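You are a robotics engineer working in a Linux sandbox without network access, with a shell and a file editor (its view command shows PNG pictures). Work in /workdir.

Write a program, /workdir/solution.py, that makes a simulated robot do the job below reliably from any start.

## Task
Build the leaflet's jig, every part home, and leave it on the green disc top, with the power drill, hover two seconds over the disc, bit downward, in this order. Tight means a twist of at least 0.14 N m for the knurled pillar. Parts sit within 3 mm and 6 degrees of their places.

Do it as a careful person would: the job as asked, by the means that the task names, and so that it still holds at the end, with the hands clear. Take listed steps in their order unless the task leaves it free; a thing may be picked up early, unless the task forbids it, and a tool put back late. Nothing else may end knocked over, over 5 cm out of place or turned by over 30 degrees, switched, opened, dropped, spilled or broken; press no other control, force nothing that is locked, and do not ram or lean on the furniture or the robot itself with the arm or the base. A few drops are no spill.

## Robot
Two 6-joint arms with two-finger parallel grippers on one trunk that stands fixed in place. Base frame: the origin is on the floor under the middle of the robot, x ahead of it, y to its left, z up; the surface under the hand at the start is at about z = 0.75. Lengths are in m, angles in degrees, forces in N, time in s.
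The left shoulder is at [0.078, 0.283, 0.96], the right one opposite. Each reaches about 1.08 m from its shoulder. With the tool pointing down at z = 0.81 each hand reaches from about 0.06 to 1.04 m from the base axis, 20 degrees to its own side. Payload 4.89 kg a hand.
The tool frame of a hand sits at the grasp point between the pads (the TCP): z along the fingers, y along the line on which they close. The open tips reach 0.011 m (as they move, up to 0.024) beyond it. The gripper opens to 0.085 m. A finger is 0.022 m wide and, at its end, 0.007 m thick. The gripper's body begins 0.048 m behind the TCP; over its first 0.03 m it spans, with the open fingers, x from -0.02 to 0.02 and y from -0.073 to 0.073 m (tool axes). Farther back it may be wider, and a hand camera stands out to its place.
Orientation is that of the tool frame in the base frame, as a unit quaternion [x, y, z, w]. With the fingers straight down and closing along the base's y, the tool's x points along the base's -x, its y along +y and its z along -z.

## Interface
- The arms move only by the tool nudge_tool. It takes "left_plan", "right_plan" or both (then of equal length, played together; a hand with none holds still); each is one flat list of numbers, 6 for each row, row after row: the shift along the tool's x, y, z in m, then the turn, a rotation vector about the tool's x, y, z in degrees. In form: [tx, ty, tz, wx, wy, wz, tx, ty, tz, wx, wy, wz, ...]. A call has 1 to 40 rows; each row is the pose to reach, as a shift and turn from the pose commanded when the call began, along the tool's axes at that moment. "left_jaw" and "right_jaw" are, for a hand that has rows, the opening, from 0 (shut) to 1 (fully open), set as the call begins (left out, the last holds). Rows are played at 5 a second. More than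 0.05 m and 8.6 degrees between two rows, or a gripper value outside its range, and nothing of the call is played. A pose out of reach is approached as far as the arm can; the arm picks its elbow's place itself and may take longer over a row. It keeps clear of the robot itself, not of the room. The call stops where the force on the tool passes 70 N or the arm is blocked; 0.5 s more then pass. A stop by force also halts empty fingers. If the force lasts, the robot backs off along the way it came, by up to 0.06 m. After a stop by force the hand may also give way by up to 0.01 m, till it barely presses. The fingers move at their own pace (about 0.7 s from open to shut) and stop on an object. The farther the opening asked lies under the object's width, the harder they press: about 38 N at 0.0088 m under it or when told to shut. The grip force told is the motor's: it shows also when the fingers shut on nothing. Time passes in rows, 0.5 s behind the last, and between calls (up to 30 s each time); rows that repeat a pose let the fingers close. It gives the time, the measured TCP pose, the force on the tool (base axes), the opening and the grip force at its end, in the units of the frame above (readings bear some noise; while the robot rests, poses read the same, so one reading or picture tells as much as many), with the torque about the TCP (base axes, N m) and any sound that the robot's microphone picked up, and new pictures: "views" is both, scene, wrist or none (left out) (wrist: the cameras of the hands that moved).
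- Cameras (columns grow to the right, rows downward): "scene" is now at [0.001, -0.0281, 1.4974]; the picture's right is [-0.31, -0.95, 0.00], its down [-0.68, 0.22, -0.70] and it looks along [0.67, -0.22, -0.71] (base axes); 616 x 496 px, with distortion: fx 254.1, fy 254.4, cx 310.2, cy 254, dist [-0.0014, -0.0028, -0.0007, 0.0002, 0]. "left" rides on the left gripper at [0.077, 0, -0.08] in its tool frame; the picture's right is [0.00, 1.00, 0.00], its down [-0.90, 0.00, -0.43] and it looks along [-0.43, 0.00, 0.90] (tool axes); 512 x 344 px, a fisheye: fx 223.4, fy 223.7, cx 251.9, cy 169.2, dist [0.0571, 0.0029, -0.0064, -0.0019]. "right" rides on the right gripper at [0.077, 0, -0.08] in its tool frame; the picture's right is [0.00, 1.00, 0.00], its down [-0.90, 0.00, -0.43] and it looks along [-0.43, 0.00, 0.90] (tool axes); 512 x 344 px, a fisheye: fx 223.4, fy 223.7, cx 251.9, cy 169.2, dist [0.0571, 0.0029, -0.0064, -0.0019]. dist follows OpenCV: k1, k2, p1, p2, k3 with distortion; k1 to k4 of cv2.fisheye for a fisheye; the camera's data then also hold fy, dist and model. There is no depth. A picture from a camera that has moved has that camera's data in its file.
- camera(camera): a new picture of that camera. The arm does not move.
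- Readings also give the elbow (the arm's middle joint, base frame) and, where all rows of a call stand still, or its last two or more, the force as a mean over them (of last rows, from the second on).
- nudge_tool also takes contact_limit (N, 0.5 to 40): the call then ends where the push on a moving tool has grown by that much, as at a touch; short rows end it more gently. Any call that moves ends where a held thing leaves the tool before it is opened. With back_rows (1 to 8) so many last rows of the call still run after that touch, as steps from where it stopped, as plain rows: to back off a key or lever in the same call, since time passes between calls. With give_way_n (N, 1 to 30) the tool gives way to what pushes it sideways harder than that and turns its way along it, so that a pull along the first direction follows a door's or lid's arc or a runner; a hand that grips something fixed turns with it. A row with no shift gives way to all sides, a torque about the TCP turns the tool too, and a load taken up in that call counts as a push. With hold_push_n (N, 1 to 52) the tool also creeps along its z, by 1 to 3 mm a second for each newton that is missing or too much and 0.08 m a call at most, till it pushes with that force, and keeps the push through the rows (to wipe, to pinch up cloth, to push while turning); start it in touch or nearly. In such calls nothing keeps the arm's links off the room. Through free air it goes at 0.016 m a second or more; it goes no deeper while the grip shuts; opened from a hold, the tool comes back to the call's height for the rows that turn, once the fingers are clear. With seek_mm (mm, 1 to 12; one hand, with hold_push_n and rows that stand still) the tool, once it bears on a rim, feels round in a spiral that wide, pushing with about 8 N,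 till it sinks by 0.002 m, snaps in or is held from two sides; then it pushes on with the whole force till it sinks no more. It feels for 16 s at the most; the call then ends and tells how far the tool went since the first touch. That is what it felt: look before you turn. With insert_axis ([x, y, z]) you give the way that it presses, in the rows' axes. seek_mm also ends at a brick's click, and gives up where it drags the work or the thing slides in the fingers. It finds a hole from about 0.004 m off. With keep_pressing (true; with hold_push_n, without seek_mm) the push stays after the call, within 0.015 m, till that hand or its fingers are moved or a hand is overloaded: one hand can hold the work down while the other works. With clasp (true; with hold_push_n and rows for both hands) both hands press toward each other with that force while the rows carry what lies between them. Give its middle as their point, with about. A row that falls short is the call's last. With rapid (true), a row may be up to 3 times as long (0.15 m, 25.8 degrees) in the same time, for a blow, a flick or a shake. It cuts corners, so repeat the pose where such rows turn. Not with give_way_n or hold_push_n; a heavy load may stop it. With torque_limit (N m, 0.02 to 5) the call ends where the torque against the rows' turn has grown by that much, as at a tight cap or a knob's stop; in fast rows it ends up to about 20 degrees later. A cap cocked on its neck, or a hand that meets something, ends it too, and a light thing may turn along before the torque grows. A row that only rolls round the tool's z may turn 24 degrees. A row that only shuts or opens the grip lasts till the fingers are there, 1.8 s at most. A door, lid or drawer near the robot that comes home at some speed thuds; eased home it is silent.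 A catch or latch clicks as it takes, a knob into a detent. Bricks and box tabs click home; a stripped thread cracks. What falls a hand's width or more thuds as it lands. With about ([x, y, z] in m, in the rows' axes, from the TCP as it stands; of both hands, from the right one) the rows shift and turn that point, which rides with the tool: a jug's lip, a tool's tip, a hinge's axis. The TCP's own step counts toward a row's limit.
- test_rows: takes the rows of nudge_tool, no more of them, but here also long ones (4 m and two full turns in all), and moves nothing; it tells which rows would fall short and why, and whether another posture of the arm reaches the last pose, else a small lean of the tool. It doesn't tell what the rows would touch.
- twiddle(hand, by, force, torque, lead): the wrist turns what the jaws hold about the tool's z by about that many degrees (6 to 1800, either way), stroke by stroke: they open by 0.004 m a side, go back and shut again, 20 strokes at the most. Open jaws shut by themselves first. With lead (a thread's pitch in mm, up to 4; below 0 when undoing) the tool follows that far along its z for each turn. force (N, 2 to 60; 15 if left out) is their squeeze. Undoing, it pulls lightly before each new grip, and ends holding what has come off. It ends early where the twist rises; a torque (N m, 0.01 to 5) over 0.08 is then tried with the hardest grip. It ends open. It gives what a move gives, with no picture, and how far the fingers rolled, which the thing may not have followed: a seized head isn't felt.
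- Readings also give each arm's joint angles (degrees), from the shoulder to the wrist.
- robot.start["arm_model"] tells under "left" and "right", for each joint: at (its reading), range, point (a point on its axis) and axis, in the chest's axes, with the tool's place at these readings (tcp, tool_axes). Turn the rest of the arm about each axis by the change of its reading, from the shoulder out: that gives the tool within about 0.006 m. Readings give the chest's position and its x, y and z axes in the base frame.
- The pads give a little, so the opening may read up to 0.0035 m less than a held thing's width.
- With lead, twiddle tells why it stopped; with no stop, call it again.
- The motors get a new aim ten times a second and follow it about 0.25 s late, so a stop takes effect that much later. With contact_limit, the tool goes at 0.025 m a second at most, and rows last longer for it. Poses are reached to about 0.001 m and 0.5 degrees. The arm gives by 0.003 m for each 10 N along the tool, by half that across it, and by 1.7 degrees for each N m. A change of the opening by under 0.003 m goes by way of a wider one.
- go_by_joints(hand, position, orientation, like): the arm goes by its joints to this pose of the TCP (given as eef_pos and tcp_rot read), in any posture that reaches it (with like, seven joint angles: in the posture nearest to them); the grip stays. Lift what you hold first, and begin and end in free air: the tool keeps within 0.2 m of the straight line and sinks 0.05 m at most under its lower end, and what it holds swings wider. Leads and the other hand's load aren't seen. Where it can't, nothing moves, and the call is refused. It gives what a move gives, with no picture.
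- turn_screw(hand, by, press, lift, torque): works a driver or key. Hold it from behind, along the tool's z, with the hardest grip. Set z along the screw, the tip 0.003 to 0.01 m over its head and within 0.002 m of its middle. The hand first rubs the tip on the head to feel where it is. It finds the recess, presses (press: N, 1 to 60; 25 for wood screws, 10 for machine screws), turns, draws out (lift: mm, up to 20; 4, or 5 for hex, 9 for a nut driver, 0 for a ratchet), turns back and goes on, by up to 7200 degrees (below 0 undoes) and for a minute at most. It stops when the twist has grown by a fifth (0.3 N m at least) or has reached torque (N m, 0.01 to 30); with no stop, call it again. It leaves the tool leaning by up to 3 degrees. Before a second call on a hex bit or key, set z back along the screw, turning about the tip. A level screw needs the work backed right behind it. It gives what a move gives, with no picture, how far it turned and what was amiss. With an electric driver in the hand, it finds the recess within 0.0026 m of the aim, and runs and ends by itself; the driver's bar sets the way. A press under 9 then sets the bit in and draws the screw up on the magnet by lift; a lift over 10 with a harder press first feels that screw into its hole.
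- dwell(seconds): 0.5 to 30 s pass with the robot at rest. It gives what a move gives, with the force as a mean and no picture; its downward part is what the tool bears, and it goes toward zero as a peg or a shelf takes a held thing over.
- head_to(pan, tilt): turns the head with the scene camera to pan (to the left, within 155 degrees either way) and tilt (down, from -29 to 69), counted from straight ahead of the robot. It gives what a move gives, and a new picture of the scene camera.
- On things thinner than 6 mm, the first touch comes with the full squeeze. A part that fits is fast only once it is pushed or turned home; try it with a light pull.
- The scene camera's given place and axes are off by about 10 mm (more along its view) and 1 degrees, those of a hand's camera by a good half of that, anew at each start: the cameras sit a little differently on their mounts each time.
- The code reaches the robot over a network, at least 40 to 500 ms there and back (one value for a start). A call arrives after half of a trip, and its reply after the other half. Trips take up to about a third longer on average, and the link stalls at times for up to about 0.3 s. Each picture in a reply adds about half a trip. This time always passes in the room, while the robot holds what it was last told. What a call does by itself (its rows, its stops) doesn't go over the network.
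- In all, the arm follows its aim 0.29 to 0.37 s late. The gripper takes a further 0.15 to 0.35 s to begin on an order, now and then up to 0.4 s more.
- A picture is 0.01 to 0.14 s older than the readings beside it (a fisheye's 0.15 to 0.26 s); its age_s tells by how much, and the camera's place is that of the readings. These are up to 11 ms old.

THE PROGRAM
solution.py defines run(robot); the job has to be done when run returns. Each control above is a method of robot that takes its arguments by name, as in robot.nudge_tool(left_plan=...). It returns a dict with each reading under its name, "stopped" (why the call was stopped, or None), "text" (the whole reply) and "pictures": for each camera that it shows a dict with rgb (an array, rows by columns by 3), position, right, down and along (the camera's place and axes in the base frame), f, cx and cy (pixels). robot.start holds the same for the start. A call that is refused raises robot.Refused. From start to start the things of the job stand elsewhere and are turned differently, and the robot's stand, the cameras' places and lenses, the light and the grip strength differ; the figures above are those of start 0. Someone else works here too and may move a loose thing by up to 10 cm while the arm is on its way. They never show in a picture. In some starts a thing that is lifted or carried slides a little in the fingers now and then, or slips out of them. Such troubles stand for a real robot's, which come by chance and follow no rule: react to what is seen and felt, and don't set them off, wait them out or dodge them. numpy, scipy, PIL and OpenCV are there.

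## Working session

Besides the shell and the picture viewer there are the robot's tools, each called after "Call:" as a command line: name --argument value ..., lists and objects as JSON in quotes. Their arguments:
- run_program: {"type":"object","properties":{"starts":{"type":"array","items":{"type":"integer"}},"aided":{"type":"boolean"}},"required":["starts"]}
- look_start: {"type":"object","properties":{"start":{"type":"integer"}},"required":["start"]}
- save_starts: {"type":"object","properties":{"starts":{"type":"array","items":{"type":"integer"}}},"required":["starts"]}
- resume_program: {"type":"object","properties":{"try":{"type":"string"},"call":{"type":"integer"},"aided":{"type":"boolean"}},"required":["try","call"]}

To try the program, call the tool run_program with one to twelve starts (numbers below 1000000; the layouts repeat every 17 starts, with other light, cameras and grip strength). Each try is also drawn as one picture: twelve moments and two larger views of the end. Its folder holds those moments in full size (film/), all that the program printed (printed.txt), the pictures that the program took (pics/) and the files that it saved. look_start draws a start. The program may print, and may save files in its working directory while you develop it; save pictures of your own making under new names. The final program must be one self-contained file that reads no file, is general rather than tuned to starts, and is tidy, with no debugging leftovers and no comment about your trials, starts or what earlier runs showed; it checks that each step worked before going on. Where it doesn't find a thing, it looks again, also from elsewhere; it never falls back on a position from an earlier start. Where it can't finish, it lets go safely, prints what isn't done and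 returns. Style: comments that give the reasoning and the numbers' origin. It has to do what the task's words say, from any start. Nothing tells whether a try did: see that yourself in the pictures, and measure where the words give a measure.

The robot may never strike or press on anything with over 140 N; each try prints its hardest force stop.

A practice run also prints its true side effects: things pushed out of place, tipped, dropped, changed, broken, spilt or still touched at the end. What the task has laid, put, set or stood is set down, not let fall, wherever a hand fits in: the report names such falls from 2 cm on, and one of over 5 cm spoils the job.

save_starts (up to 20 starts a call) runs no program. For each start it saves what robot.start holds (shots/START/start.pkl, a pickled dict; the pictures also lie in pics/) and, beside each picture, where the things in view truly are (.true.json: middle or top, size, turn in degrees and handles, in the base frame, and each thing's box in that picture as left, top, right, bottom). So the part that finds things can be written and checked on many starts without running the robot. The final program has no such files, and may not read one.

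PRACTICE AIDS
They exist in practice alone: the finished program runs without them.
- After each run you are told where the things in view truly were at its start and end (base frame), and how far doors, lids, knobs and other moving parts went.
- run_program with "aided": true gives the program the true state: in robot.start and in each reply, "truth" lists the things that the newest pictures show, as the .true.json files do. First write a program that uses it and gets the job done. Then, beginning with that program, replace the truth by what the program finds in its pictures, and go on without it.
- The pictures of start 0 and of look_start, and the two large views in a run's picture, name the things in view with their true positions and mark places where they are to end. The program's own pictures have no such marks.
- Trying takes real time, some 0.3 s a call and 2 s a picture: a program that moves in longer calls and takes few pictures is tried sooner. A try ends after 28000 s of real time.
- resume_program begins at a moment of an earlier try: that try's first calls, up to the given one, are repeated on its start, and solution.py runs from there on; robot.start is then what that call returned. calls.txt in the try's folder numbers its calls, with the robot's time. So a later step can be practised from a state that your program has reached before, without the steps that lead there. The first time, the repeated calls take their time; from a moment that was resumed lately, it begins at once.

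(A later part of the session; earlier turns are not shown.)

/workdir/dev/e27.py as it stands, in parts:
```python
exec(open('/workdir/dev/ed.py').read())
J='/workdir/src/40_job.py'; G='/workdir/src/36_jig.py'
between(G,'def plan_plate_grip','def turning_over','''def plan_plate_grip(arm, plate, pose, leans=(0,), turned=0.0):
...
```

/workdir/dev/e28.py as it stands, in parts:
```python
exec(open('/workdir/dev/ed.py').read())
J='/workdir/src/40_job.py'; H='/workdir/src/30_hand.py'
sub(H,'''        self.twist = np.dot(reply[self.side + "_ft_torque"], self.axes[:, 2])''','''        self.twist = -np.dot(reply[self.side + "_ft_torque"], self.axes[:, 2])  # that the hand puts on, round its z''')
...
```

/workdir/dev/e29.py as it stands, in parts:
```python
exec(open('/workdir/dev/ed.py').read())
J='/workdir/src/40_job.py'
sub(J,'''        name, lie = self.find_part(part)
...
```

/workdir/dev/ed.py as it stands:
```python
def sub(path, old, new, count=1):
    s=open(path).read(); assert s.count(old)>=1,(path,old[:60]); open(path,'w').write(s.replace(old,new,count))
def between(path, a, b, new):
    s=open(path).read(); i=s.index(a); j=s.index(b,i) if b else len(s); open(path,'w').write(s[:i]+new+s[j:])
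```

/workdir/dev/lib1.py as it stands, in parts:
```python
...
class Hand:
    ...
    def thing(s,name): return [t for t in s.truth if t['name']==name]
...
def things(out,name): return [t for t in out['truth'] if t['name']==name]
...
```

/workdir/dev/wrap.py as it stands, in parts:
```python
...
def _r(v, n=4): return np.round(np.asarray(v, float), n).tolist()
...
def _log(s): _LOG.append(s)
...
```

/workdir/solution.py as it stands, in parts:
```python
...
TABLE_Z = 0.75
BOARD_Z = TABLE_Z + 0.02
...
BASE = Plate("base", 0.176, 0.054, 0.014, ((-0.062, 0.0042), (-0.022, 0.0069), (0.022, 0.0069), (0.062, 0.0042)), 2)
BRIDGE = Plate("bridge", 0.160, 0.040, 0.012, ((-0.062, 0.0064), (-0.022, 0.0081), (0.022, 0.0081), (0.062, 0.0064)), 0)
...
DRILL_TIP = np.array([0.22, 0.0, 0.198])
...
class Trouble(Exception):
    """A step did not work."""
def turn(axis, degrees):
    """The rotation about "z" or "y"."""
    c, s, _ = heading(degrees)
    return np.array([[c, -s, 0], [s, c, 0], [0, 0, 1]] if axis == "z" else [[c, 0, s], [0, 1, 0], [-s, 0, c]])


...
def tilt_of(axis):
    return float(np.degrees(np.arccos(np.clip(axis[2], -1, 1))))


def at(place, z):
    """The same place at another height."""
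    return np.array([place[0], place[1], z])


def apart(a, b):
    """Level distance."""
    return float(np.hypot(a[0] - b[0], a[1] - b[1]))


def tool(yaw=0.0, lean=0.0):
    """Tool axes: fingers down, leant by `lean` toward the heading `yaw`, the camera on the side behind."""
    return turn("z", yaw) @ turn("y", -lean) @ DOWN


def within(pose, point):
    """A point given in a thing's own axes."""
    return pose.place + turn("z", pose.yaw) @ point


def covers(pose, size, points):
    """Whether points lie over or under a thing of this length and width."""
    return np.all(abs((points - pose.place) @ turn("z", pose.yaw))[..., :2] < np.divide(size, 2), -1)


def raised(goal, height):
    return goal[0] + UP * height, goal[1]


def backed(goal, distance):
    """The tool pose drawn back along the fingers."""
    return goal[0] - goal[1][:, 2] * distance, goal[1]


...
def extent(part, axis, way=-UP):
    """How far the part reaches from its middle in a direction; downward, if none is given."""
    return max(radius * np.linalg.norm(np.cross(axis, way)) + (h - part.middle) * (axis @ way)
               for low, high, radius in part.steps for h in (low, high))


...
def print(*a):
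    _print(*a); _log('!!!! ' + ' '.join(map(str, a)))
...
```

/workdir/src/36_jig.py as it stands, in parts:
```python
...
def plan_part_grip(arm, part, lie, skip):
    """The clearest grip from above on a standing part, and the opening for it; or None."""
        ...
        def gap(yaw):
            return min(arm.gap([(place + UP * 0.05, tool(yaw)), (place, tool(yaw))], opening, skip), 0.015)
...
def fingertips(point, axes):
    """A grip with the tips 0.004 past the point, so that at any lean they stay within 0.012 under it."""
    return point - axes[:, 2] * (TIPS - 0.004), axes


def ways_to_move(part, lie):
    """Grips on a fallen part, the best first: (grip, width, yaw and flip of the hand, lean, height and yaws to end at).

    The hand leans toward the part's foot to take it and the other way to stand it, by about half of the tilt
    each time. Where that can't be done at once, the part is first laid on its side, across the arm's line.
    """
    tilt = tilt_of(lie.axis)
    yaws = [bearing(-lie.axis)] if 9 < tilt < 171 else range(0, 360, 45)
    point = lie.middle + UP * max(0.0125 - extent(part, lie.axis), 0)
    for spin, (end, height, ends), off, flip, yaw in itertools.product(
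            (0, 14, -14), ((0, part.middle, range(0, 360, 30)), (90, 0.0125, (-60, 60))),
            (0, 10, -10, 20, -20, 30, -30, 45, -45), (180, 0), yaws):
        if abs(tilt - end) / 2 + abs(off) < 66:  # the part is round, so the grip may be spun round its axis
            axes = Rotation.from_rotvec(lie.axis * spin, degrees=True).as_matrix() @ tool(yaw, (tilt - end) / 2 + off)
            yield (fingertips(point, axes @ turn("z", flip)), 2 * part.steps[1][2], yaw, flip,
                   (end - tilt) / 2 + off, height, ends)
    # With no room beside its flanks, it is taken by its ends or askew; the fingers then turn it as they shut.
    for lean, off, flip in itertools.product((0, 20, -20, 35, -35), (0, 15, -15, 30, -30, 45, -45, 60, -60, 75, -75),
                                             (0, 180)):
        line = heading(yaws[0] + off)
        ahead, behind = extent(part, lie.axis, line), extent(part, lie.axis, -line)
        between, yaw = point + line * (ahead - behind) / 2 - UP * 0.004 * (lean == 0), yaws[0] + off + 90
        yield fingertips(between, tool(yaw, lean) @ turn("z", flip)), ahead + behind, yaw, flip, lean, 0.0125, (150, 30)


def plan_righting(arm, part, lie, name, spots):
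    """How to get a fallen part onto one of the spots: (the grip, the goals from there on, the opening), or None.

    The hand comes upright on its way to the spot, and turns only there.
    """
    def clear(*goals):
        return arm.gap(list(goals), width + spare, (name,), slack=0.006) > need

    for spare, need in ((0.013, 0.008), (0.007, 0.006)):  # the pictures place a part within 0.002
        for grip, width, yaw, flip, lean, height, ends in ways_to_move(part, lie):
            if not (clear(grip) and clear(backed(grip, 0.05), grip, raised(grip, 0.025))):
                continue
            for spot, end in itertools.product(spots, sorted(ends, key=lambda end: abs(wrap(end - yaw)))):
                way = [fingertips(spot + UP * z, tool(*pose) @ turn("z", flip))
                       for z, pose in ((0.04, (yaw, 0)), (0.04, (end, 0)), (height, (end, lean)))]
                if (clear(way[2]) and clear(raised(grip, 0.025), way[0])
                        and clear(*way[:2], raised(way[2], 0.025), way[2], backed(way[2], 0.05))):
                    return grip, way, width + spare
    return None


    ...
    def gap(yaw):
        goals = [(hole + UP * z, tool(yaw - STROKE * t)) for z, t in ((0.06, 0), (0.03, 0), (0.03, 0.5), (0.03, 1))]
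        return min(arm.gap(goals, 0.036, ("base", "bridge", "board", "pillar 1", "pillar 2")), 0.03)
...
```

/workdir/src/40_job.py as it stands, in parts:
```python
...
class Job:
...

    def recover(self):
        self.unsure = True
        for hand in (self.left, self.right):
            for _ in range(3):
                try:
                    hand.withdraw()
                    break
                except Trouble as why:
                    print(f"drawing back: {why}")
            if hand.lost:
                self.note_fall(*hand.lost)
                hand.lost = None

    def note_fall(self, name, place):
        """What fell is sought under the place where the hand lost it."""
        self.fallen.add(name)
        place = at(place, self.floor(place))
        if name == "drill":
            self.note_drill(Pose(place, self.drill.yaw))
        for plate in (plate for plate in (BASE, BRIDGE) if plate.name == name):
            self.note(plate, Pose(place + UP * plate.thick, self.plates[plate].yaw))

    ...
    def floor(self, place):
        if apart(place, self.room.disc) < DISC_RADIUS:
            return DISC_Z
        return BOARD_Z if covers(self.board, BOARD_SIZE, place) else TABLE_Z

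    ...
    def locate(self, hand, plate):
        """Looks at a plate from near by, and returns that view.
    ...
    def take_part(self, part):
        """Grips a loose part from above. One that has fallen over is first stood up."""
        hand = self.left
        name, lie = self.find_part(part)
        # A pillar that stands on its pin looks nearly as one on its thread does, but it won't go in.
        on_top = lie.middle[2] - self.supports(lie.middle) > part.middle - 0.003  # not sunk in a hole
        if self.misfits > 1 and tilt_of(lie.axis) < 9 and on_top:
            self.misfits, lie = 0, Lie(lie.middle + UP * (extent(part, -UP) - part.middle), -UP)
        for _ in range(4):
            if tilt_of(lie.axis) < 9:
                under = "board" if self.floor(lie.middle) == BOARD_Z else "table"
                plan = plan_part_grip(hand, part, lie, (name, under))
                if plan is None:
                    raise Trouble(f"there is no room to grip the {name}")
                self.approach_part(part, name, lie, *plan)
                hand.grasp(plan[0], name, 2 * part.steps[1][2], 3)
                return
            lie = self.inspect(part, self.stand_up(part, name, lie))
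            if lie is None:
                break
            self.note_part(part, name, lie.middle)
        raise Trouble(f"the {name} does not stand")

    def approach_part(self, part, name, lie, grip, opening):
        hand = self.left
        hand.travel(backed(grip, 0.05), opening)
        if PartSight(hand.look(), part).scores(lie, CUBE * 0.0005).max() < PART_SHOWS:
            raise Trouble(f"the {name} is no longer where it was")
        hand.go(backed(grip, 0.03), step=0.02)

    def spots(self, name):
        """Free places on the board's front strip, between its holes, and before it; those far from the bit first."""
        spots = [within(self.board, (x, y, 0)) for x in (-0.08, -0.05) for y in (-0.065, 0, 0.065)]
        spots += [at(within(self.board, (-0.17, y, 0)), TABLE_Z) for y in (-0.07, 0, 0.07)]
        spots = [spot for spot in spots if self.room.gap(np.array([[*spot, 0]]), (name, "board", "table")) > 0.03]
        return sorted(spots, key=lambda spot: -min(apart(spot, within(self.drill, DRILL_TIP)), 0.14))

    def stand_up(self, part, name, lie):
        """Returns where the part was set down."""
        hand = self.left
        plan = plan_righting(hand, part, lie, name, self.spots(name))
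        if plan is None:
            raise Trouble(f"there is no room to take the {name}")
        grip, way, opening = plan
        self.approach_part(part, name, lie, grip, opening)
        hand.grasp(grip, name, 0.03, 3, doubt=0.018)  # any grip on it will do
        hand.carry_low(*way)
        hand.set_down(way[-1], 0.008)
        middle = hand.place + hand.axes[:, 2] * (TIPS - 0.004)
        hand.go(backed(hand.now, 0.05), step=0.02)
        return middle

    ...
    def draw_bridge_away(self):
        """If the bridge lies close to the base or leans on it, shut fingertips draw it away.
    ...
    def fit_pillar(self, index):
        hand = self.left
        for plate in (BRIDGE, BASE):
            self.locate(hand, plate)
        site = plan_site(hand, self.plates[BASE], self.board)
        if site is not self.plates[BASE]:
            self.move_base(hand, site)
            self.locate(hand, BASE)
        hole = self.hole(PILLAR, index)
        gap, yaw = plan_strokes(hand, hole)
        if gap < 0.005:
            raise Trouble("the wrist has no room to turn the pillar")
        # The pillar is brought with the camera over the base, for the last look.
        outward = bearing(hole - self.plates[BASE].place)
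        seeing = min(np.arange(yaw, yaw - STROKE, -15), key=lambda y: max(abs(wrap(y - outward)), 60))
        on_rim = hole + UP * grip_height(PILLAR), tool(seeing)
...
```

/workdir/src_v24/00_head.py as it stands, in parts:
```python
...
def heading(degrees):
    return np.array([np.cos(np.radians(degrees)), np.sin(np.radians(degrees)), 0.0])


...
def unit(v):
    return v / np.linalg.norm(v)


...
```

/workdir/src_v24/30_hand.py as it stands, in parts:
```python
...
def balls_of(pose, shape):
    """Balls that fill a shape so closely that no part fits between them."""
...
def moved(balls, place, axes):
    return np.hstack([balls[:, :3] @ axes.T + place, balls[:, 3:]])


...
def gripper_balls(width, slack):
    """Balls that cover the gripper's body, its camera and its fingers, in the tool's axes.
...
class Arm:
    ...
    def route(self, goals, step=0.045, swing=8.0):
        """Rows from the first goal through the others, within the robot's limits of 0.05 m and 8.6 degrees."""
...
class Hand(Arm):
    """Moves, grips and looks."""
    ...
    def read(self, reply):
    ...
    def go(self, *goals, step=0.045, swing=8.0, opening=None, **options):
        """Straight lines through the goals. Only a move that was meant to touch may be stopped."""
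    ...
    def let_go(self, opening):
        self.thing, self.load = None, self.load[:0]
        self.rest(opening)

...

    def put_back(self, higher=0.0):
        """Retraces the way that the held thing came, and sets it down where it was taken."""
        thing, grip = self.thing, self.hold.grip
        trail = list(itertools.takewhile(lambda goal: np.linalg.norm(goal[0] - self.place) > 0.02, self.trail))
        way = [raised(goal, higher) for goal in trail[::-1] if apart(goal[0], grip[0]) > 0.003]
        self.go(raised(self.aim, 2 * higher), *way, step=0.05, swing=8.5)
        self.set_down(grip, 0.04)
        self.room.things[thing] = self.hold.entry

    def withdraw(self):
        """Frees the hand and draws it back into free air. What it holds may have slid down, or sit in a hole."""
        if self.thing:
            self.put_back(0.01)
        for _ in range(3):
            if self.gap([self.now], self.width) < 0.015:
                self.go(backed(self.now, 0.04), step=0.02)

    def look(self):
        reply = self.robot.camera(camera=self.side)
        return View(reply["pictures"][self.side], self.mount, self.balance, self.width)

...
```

```bash
cd /workdir && python3 - <<'E'
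exec(open('dev/ed.py').read())
sub('src/36_jig.py','''        yield fingertips(between, tool(yaw, lean) @ turn("z", flip)), ahead + behind, yaw, flip, lean, 0.0125, (150, 30)
''','''        yield (fingertips(between, tool(yaw, lean) @ turn("z", flip)), ahead + behind, yaw, flip,
               lean, extent(part, lie.axis) + between[2] - lie.middle[2], (150, 30))
''')
sub('src/36_jig.py','"""Grips on a fallen part, the best first: (grip, width, yaw and flip of the hand, lean, height and yaws to end at).',
 '"""Fingertip grips, the best first: (grip, width, the hand\'s yaw and flip, the lean, height and yaws to end at).')
sub('src/36_jig.py','How to get a fallen part onto','How to get a part onto')
between('src/40_job.py','    def spots(','    def stand_up(','''    def spots(self, name):
        """Free places for a part: on the board's front strip, between its holes, and on the table before it.

        Those within the leaning gripper's sweep, 0.11, of the drill's bit come last.
        """
        spots = [within(self.board, (x, y, 0)) for x in (-0.08, -0.05) for y in (-0.065, 0, 0.065)]
        spots += [at(within(self.board, (-0.17, y, 0)), TABLE_Z) for y in (-0.07, 0, 0.07)]
        spots = [spot for spot in spots if self.room.gap(np.array([[*spot, 0]]), (name, "board", "table")) > 0.03]
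        place, bit = self.room.things[name][0].place, within(self.drill, DRILL_TIP)
        return sorted(spots, key=lambda spot: (apart(spot, bit) < 0.11, -spot[2], apart(spot, place)))

''')
between('src/40_job.py','            if tilt_of(lie.axis) < 9:\n                under','                self.approach_part(part, name, lie, *plan)','''            under = "board" if self.floor(lie.middle) == BOARD_Z else "table"
            plan = tilt_of(lie.axis) < 9 and plan_part_grip(hand, part, lie, (name, under))
            if plan:
''')
sub('src/40_job.py','One that has fallen over is first stood up.','One that has fallen over or is hemmed in is first stood on a free spot.')
between('src/40_job.py','    def recover(','    def note_fall(','''    def recover(self):
        self.unsure = True
        for hand in (self.left, self.right):
            for _ in range(3):
                try:
                    if hand.thing:
                        hand.put_back(0.01)  # it may have slid down, or sit in a hole
                    if hand.lost:
                        self.note_fall(*hand.lost)
                        hand.lost = None
                    hand.withdraw()
                    break
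                except Trouble as why:
                    print(f"drawing back: {why}")

''')
between('src/30_hand.py','    def withdraw(','    def look(','''    def withdraw(self):
        """Draws the empty hand back till a fallen part, 0.03 high, is cleared, or its body nears something overhead."""
        balls = gripper_balls(self.width, 0)
        whole, body = ([self.room.gap(moved(some, *backed(self.now, cm / 100))) for cm in range(13)]
                       for some in (balls, balls[balls[:, 2] < -0.04]))
        cm = next((cm for cm in range(12) if whole[cm] > 0.03 or body[cm + 1] < min(body[cm], 0.005)), 12)
        if cm:
            self.go(backed(self.now, cm / 100), step=0.02)

''')
sub('src/30_hand.py','''        self.go(raised(self.aim, 2 * higher), *way, step=0.05, swing=8.5)
''','''        self.go(raised(self.aim, 2 * higher), step=0.01)  # a call of its own: a cut corner would jam a part in its hole
        self.go(*way, step=0.05, swing=8.5)
''')
sub('src/30_hand.py','def put_back(self, higher=0.0):','def put_back(self, higher):')
sub('src/40_job.py','''        for plate in (BRIDGE, BASE):
            self.locate(hand, plate)
        site =''','''        for plate in (BRIDGE, BASE):
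            self.locate(hand, plate)
        if covers(self.plates[BASE], (BASE.length, BASE.width), balls_of(*self.room.things["bridge"])[:, :3]).any():
            self.draw_bridge_away()
            raise Trouble("the plates lay against each other")
        site =''')
E
grep -n "put_back\|withdraw" src/*.py; sed -n '/def draw_bridge_away/,/def move_base/p' src/40_job.py | head -8; ./build.sh; awk 'length>120' solution.py; OMP_NUM_THREADS=1 timeout 570 python3 dev/q37.py 40 0
```

```text
src/30_hand.py:317:    def put_back(self, higher):
src/30_hand.py:327:    def withdraw(self):
src/40_job.py:41:                        hand.put_back(0.01)  # it may have slid down, or sit in a hole
src/40_job.py:45:                    hand.withdraw()
src/40_job.py:689:        hand.put_back(0.015)
    def draw_bridge_away(self):
        """If the bridge lies close to the base or leans on it, shut fingertips draw it away.

        0.085 from the base's line, there is room for the open fingers between the two.
        """
        hand, base, near = self.left, self.plates[BASE], self.plates[BRIDGE].place
        view = hand.look_at(near, (0.24, 0.3), (0, -45, 45), (0,), sight=0)
        patches = view and rectangles([view], "bridge", level_grid(near, (0.2, 0.2), base.place[2], 0.002))
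1953 solution.py
15 Counter({'ok1': 389, 'ok2': 194, 'noway0': 9, 'none0': 5, 'ok3': 3}) time 0.38577669721500024 35.50326621000001 dist 0.07952442249083685
by layout Counter({5: 8, 0: 1, 3: 1, 4: 1, 11: 1, 13: 1, 14: 1})
Counter({(): 3, ('bridge', 'bush', 'bush'): 1, ('base',): 1})
```

```bash
cd /workdir && python3 - <<'E'
exec(open('dev/ed.py').read())
sub('src/40_job.py','''            self.draw_bridge_away()
            raise Trouble("the plates lay against each other")
''','''            self.draw_bridge_away()  # the base may rest on its edge
            self.locate(hand, BASE)
''')
E
cat > dev/x_drop.py <<'E'

_carry = Hand.carry_low
_DONE = []
def _carry2(self, *goals):
    step = max(i for i, l in enumerate(_LOG) if l.startswith('===='))
    if self.thing.startswith(('bush', 'pillar')) and _sys._getframe(1).f_code.co_name != 'stand_up' and step not in _DONE:
        _DONE.append(step)
        rng = np.random.default_rng(int(abs(self.robot.start['left_eef_pos'][1]) * 1e4) + len(_DONE) + int(_time.time()))
        f = rng.uniform(0.25, 0.95); a, b = self.aim, goals[-1]
        rows = self.route([a, b], 0.004, 4.0); k = int(f * (len(rows) - 1))
        _carry(self, rows[k])
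        _log(f"INJECT at {f:.2f} {_r(self.place)}")
        thing, self.thing = self.thing, None
        far = self.place + unit(at(b[0] - a[0], 0)) * 0.02
        lean = Rotation.from_rotvec(heading(rng.uniform(0, 360)) * 20, degrees=True).as_matrix()
        self.go(raised(self.aim, 0.004))
        self.go((self.aim[0], lean @ self.aim[1]))
        self.lost = thing, self.place
        self.let_go(0.046)
        raise Trouble("injected drop")
    return _carry(self, *goals)
Hand.carry_low = _carry2
E
./build.sh dev dev/x_drop.py
```

```text
2085 solution.py
```

Call:
run_program --starts '[65,68,72,73,70,76,71,83]' --aided true

```text
start 65: the program ran to its end; ended at 1070 s after 482 calls; force stops 0; side effects: none; picture: runs/034_start65/film.png
truly, at the start (base frame, m): green disc top top [0.831, -0.414, 0.997], turned 0.0 degrees; jig base middle [0.815, 0.26, 0.777], turned -90.0 degrees; jig bridge middle [0.732, 0.26, 0.776], turned -90.0 degrees; knurled pillar middle [0.655, 0.355, 0.78], turned 0.0 degrees; drill bush middle [0.573, 0.27, 0.762], turned 156.0 degrees; knurled pillar middle [0.655, 0.295, 0.78], turned 0.0 degrees; drill bush middle [0.581, 0.127, 0.762], turned 143.0 degrees; power drill middle [0.856, 0.017, 0.888], turned 147.0 degrees; round green disc middle [0.832, -0.414, 0.888], turned 0.0 degrees; drill chuck middle [0.751, 0.085, 0.948], turned to 0.0 degrees (shut 0.0, open 360.0)
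truly, at the end (base frame, m): green disc top top [0.831, -0.414, 0.997], turned 0.0 degrees; jig base middle [0.81, 0.259, 0.777], turned -91.0 degrees; jig bridge middle [0.732, 0.259, 0.776], turned -90.0 degrees; knurled pillar middle [1.163, 0.348, 0.763], turned -153.0 degrees; drill bush middle [0.573, 0.27, 0.762], turned 156.0 degrees; knurled pillar middle [0.812, 0.321, 0.794], turned 152.0 degrees; drill bush middle [0.581, 0.127, 0.762], turned 143.0 degrees; power drill middle [0.856, 0.017, 0.888], turned 147.0 degrees; round green disc middle [0.832, -0.414, 0.888], turned 0.0 degrees
truly, parts that move: drill chuck turns from 0 (shut) to 360 (open) degrees: 0 at the start, 0 to 0 on the way, 0 at the end; drill torque collar turns from 0 (shut) to 240 (open) degrees: 240 at the start, 240 to 240 on the way, 240 at the end; drill speed switch slides from 0 (shut) to 12 (open) mm: 0 at the start, 0 to 0 on the way, 0 at the end; drill trigger slides from 0 (shut) to 9 (open) mm: -0 at the start, -0 to -0 on the way, -0 at the end; battery release button turns from 0 (shut) to 12 (open) degrees: -0 at the start, -0 to -0 on the way, -0 at the end; drill direction switch slides from -5 (shut) to 5 (open) mm: 5 at the start, 5 to 5 on the way, 5 at the end
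fit pillar: the pillar 1 slipped out of the fingers
fit pillar: injected drop
fit pillar: the pillar 1 slipped out of the fingers
fit pillar: the pillar 1 slipped out of the fingers
fit pillar: the pillar 1 does not stand
fit pillar: the pillar 1 slipped out of the fingers
fit pillar: the pillar 1 did not go in
fit pillar: the pillar is not between the fingers
fit pillar: no pillar is in sight
Not done: fit pillar, fit bridge, fit bush, fit bush, jig to disc, hover drill

start 68: the program ran to its end; ended at 1153 s after 555 calls; force stops 0; side effects: none; picture: runs/034_start68/film.png
truly, at the start (base frame, m): green disc top top [0.735, -0.425, 0.997], turned -1.0 degrees; jig base middle [0.715, 0.26, 0.777], turned -90.0 degrees; jig bridge middle [0.632, 0.26, 0.776], turned -90.0 degrees; knurled pillar middle [0.555, 0.355, 0.78], turned 0.0 degrees; drill bush middle [0.521, 0.032, 0.762], turned 64.0 degrees; knurled pillar middle [0.463, 0.342, 0.771], turned 148.0 degrees; drill bush middle [0.448, 0.207, 0.762], turned -125.0 degrees; power drill middle [0.861, 0.141, 0.888], turned 173.0 degrees; round green disc middle [0.736, -0.425, 0.888], turned -1.0 degrees
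truly, at the end (base frame, m): green disc top top [0.735, -0.425, 0.997], turned -1.0 degrees; jig base middle [0.739, -0.515, 1.004], turned -1.0 degrees; jig bridge middle [0.739, -0.515, 1.032], turned -1.0 degrees; knurled pillar middle [0.677, -0.514, 1.022], turned 39.0 degrees; drill bush middle [0.761, -0.515, 1.038], turned 68.0 degrees; drill bush middle [0.717, -0.515, 1.038], turned -171.0 degrees; power drill middle [0.858, 0.141, 0.888], turned 173.0 degrees; round green disc middle [0.736, -0.425, 0.888], turned -1.0 degrees
truly, parts that move: drill chuck turns from 0 (shut) to 360 (open) degrees: 0 at the start, 0 to 0 on the way, -0 at the end; drill torque collar turns from 0 (shut) to 240 (open) degrees: 240 at the start, 240 to 240 on the way, 240 at the end; drill speed switch slides from 0 (shut) to 12 (open) mm: 0 at the start, 0 to 0 on the way, 0 at the end; drill trigger slides from 0 (shut) to 9 (open) mm: -0 at the start, -0 to -0 on the way, -0 at the end; battery release button turns from 0 (shut) to 12 (open) degrees: -0 at the start, -0 to -0 on the way, -0 at the end; drill direction switch slides from -5 (shut) to 5 (open) mm: 5 at the start, 5 to 5 on the way, 5 at the end
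fit pillar: the base slipped out of the fingers
fit pillar: injected drop
fit pillar: injected drop
fit bridge: there is no room to grip the bridge
fit bush: injected drop
fit bush: injected drop

start 72: the program ran to its end; ended at 1435 s after 548 calls; force stops 0; side effects: none; picture: runs/034_start72/film.png
truly, at the start (base frame, m): green disc top top [0.811, -0.526, 0.997], turned -2.0 degrees; jig base middle [0.815, 0.11, 0.777], turned -90.0 degrees; jig bridge middle [0.732, 0.11, 0.776], turned -90.0 degrees; knurled pillar middle [0.616, -0.095, 0.771], turned -62.0 degrees; drill bush middle [0.585, 0.076, 0.762], turned -20.0 degrees; knurled pillar middle [0.536, 0.203, 0.771], turned 114.0 degrees; drill bush middle [0.655, 0.015, 0.77], turned 0.0 degrees; power drill middle [0.968, -0.051, 0.888], turned 165.0 degrees; round green disc middle [0.812, -0.526, 0.888], turned -2.0 degrees
truly, at the end (base frame, m): green disc top top [0.811, -0.526, 0.997], turned -2.0 degrees; jig base middle [0.803, -0.612, 1.004], turned -8.0 degrees; jig bridge middle [0.802, -0.612, 1.032], turned -8.0 degrees; drill bush middle [0.824, -0.615, 1.038], turned -64.0 degrees; knurled pillar middle [0.741, -0.603, 1.022], turned -73.0 degrees; drill bush middle [0.78, -0.609, 1.038], turned -75.0 degrees; power drill middle [0.97, -0.051, 0.888], turned 167.0 degrees; round green disc middle [0.812, -0.526, 0.888], turned -2.0 degrees
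truly, parts that move: drill chuck turns from 0 (shut) to 360 (open) degrees: 0 at the start, 0 to 0 on the way, -0 at the end; drill torque collar turns from 0 (shut) to 240 (open) degrees: 240 at the start, 240 to 240 on the way, 240 at the end; drill speed switch slides from 0 (shut) to 12 (open) mm: 0 at the start, 0 to 0 on the way, 0 at the end; drill trigger slides from 0 (shut) to 9 (open) mm: -0 at the start, -0 to -0 on the way, -0 at the end; battery release button turns from 0 (shut) to 12 (open) degrees: -0 at the start, -0 to -0 on the way, -0 at the end; drill direction switch slides from -5 (shut) to 5 (open) mm: 5 at the start, 5 to 5 on the way, 5 at the end
fit pillar: injected drop
fit pillar: injected drop
fit bush: injected drop
fit bush: injected drop

start 73: the program ran to its end; ended at 1260 s after 594 calls; force stops 0; side effects: jig pillar1 on the floor; picture: runs/034_start73/film.png
truly, at the start (base frame, m): green disc top top [0.878, -0.462, 0.997], turned 2.0 degrees; jig base middle [0.865, 0.21, 0.777], turned -90.0 degrees; jig bridge middle [0.782, 0.21, 0.776], turned -90.0 degrees; knurled pillar middle [0.596, 0.313, 0.771], turned 152.0 degrees; drill bush middle [0.636, 0.18, 0.762], turned -162.0 degrees; knurled pillar middle [0.705, 0.245, 0.78], turned 0.0 degrees; drill bush middle [0.71, 0.033, 0.762], turned 155.0 degrees; power drill middle [1.03, -0.005, 0.888], turned 148.0 degrees; round green disc middle [0.878, -0.462, 0.888], turned 2.0 degrees
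truly, at the end (base frame, m): green disc top top [0.878, -0.462, 0.997], turned 2.0 degrees; jig base middle [0.866, 0.254, 0.777], turned -91.0 degrees; jig bridge middle [0.782, 0.21, 0.776], turned -90.0 degrees; knurled pillar middle [0.867, 0.316, 0.794], turned -170.0 degrees; drill bush middle [0.636, 0.18, 0.762], turned -162.0 degrees; knurled pillar middle [0.611, 0.628, 0.013], turned -13.0 degrees; drill bush middle [0.71, 0.033, 0.762], turned 155.0 degrees; power drill middle [1.03, -0.005, 0.888], turned 148.0 degrees; round green disc middle [0.878, -0.462, 0.888], turned 2.0 degrees
truly, parts that move: drill chuck turns from 0 (shut) to 360 (open) degrees: 0 at the start, 0 to 0 on the way, 0 at the end; drill torque collar turns from 0 (shut) to 240 (open) degrees: 240 at the start, 240 to 240 on the way, 240 at the end; drill speed switch slides from 0 (shut) to 12 (open) mm: 0 at the start, 0 to 0 on the way, 0 at the end; drill trigger slides from 0 (shut) to 9 (open) mm: -0 at the start, -0 to -0 on the way, -0 at the end; battery release button turns from 0 (shut) to 12 (open) degrees: -0 at the start, -0 to -0 on the way, -0 at the end; drill direction switch slides from -5 (shut) to 5 (open) mm: 5 at the start, 5 to 5 on the way, 5 at the end
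fit pillar: injected drop
fit pillar: no pillar is in sight
fit pillar: no pillar is in sight
fit pillar: no pillar is in sight
fit pillar: no pillar is in sight
fit pillar: no pillar is in sight
fit pillar: no pillar is in sight
fit pillar: no pillar is in sight
fit pillar: no pillar is in sight
Not done: fit pillar, fit bridge, fit bush, fit bush, jig to disc, hover drill

start 70: the program ran to its end; ended at 1380 s after 562 calls; force stops 0; side effects: none; picture: runs/034_start70/film.png
truly, at the start (base frame, m): green disc top top [0.824, -0.497, 0.997], turned 1.0 degrees; jig base middle [0.815, 0.21, 0.777], turned -90.0 degrees; jig bridge middle [0.732, 0.21, 0.776], turned -90.0 degrees; knurled pillar middle [0.655, 0.305, 0.78], turned 0.0 degrees; drill bush middle [0.558, 0.302, 0.762], turned -72.0 degrees; knurled pillar middle [0.588, 0.068, 0.771], turned -81.0 degrees; drill bush middle [0.655, 0.115, 0.77], turned 0.0 degrees; power drill middle [1.003, 0.042, 0.888], turned 157.0 degrees; round green disc middle [0.824, -0.497, 0.888], turned 1.0 degrees
truly, at the end (base frame, m): green disc top top [0.824, -0.497, 0.997], turned 1.0 degrees; jig base middle [0.823, -0.587, 1.004], turned -6.0 degrees; jig bridge middle [0.823, -0.587, 1.032], turned -6.0 degrees; knurled pillar middle [0.761, -0.58, 1.022], turned 145.0 degrees; drill bush middle [0.844, -0.589, 1.038], turned -118.0 degrees; drill bush middle [0.801, -0.584, 1.038], turned -52.0 degrees; power drill middle [0.993, 0.045, 0.888], turned 157.0 degrees; round green disc middle [0.824, -0.497, 0.888], turned 1.0 degrees
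truly, parts that move: drill chuck turns from 0 (shut) to 360 (open) degrees: 0 at the start, 0 to 0 on the way, 0 at the end; drill torque collar turns from 0 (shut) to 240 (open) degrees: 240 at the start, 240 to 240 on the way, 240 at the end; drill speed switch slides from 0 (shut) to 12 (open) mm: 0 at the start, 0 to 0 on the way, 0 at the end; drill trigger slides from 0 (shut) to 9 (open) mm: -0 at the start, -0 to -0 on the way, -0 at the end; battery release button turns from 0 (shut) to 12 (open) degrees: -0 at the start, -0 to -0 on the way, -0 at the end; drill direction switch slides from -5 (shut) to 5 (open) mm: 5 at the start, 5 to 5 on the way, 5 at the end
fit pillar: injected drop
fit pillar: injected drop
fit bridge: there is no room to grip the bridge
fit bush: injected drop
fit bush: injected drop
jig to disc: the base slipped out of the fingers

start 76: the program ran to its end; ended at 1673 s after 737 calls; force stops 0; side effects: none; picture: runs/034_start76/film.png
truly, at the start (base frame, m): green disc top top [0.836, -0.462, 0.997], turned 0.0 degrees; jig base middle [0.815, 0.16, 0.777], turned -90.0 degrees; jig bridge middle [0.732, 0.16, 0.776], turned -90.0 degrees; knurled pillar middle [0.655, 0.255, 0.78], turned 0.0 degrees; drill bush middle [0.543, 0.099, 0.762], turned 2.0 degrees; knurled pillar middle [0.552, 0.145, 0.771], turned -159.0 degrees; drill bush middle [0.578, -0.082, 0.762], turned 64.0 degrees; power drill middle [1.02, -0.025, 0.888], turned 150.0 degrees; round green disc middle [0.836, -0.462, 0.888], turned 0.0 degrees
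truly, at the end (base frame, m): green disc top top [0.836, -0.462, 0.997], turned 0.0 degrees; jig base middle [0.84, -0.552, 1.004], turned -3.0 degrees; jig bridge middle [0.84, -0.551, 1.032], turned -3.0 degrees; knurled pillar middle [0.778, -0.548, 1.022], turned -141.0 degrees; drill bush middle [0.818, -0.55, 1.038], turned 4.0 degrees; drill bush middle [0.862, -0.552, 1.038], turned -12.0 degrees; power drill middle [1.017, -0.023, 0.888], turned 150.0 degrees; round green disc middle [0.836, -0.462, 0.888], turned 0.0 degrees
truly, parts that move: drill chuck turns from 0 (shut) to 360 (open) degrees: 0 at the start, 0 to 0 on the way, 0 at the end; drill torque collar turns from 0 (shut) to 240 (open) degrees: 240 at the start, 240 to 240 on the way, 240 at the end; drill trigger slides from 0 (shut) to 9 (open) mm: -0 at the start, -0 to -0 on the way, -0 at the end; battery release button turns from 0 (shut) to 12 (open) degrees: -0 at the start, -0 to -0 on the way, -0 at the end; drill direction switch slides from -5 (shut) to 5 (open) mm: 5 at the start, 5 to 5 on the way, 5 at the end; drill speed switch slides from 0 (shut) to 12 (open) mm: 0 at the start, 0 to 0 on the way, 0 at the end
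fit pillar: injected drop
fit pillar: injected drop
fit pillar: the pillar 1 met nothing
fit pillar: the pillar 1 met nothing
fit pillar: the pillar is not between the fingers
fit bridge: there is no room to grip the bridge
fit bridge: there is no room to grip the bridge
fit bush: injected drop
fit bush: injected drop
jig to disc: there is no room to grip the base

start 71: the program ran to its end; ended at 1310 s after 620 calls; force stops 0; side effects: none; picture: runs/034_start71/film.png
truly, at the start (base frame, m): green disc top top [0.754, -0.404, 0.997], turned 2.0 degrees; jig base middle [0.765, 0.26, 0.777], turned -90.0 degrees; jig bridge middle [0.682, 0.26, 0.776], turned -90.0 degrees; knurled pillar middle [0.526, 0.236, 0.771], turned -79.0 degrees; drill bush middle [0.605, 0.225, 0.77], turned 0.0 degrees; knurled pillar middle [0.505, 0.09, 0.771], turned 124.0 degrees; drill bush middle [0.516, 0.313, 0.762], turned 115.0 degrees; power drill middle [0.851, 0.038, 0.888], turned 151.0 degrees; round green disc middle [0.755, -0.404, 0.888], turned 2.0 degrees
truly, at the end (base frame, m): green disc top top [0.754, -0.404, 0.997], turned 2.0 degrees; jig base middle [0.761, -0.491, 1.004], turned 1.0 degrees; jig bridge middle [0.762, -0.491, 1.032], turned 1.0 degrees; knurled pillar middle [0.699, -0.492, 1.022], turned -165.0 degrees; drill bush middle [0.74, -0.492, 1.038], turned -36.0 degrees; drill bush middle [0.783, -0.491, 1.038], turned 70.0 degrees; power drill middle [0.848, 0.04, 0.888], turned 151.0 degrees; round green disc middle [0.755, -0.404, 0.888], turned 2.0 degrees
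truly, parts that move: drill chuck turns from 0 (shut) to 360 (open) degrees: 0 at the start, 0 to 0 on the way, -0 at the end; drill torque collar turns from 0 (shut) to 240 (open) degrees: 240 at the start, 240 to 240 on the way, 240 at the end; drill speed switch slides from 0 (shut) to 12 (open) mm: 0 at the start, 0 to 0 on the way, 0 at the end; drill trigger slides from 0 (shut) to 9 (open) mm: -0 at the start, -0 to -0 on the way, -0 at the end; battery release button turns from 0 (shut) to 12 (open) degrees: -0 at the start, -0 to -0 on the way, -0 at the end; drill direction switch slides from -5 (shut) to 5 (open) mm: 5 at the start, 5 to 5 on the way, 5 at the end
fit pillar: injected drop
fit pillar: the pillar 2 slipped out of the fingers
fit pillar: injected drop
fit bridge: the bridge slipped out of the fingers
fit bridge: there is no room to grip the bridge
fit bush: injected drop
fit bush: injected drop

start 83: the program ran to its end; ended at 1231 s after 554 calls; force stops 0; side effects: none; picture: runs/034_start83/film.png
truly, at the start (base frame, m): green disc top top [0.757, -0.474, 0.997], turned 2.0 degrees; jig base middle [0.765, 0.21, 0.777], turned -90.0 degrees; jig bridge middle [0.682, 0.21, 0.776], turned -90.0 degrees; knurled pillar middle [0.503, 0.287, 0.771], turned 108.0 degrees; drill bush middle [0.533, 0.223, 0.762], turned 114.0 degrees; knurled pillar middle [0.605, 0.245, 0.78], turned 0.0 degrees; drill bush middle [0.501, -0.046, 0.762], turned 50.0 degrees; power drill middle [0.866, -0.059, 0.888], turned 177.0 degrees; round green disc middle [0.757, -0.474, 0.888], turned 2.0 degrees; drill chuck middle [0.741, -0.052, 0.948], turned to 0.0 degrees (shut 0.0, open 360.0)
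truly, at the end (base frame, m): green disc top top [0.757, -0.474, 0.997], turned 2.0 degrees; jig base middle [0.758, -0.564, 1.004], turned -5.0 degrees; jig bridge middle [0.758, -0.564, 1.032], turned -5.0 degrees; drill bush middle [0.736, -0.562, 1.038], turned 123.0 degrees; knurled pillar middle [0.696, -0.559, 1.022], turned 129.0 degrees; drill bush middle [0.779, -0.566, 1.038], turned 46.0 degrees; power drill middle [0.865, -0.062, 0.888], turned 176.0 degrees; round green disc middle [0.757, -0.474, 0.888], turned 2.0 degrees
truly, parts that move: drill chuck turns from 0 (shut) to 360 (open) degrees: 0 at the start, 0 to 0 on the way, 0 at the end; drill torque collar turns from 0 (shut) to 240 (open) degrees: 240 at the start, 240 to 240 on the way, 240 at the end; drill speed switch slides from 0 (shut) to 12 (open) mm: 0 at the start, 0 to 0 on the way, 0 at the end; drill trigger slides from 0 (shut) to 9 (open) mm: -0 at the start, -0 to -0 on the way, -0 at the end; battery release button turns from 0 (shut) to 12 (open) degrees: -0 at the start, -0 to -0 on the way, -0 at the end; drill direction switch slides from -5 (shut) to 5 (open) mm: 5 at the start, 5 to 5 on the way, 5 at the end
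fit pillar: the pillar 1 slipped out of the fingers
fit pillar: injected drop
fit bridge: the bridge does not go down over the pins
drawing back: the bridge slipped out of the fingers
fit bush: the bush 1 slipped out of the fingers
fit bush: the bush 1 slipped out of the fingers
fit bush: the bush 2 slipped out of the fingers
fit bush: the bush 1 slipped out of the fingers
```

```bash
cd /workdir && ls && wc -l src/*.py && cp -r src src_v25 && ls runs | tail -20
```

```text
build.sh
dev
old
pics
runs
shots
solution.py
src
src_v19
src_v20
src_v21
src_v22
src_v23
src_v24
start0
   142 src/00_head.py
   244 src/10_view.py
   224 src/20_find.py
   353 src/30_hand.py
    91 src/35_drill.py
   190 src/36_jig.py
   709 src/40_job.py
  1953 total
032_start86
032_start88
032_start90
032_start93
033_start61
033_start63
033_start65
033_start67
033_start80
033_start82
033_start83
033_start85
034_start65
034_start68
034_start70
034_start71
034_start72
034_start73
034_start76
034_start83
```

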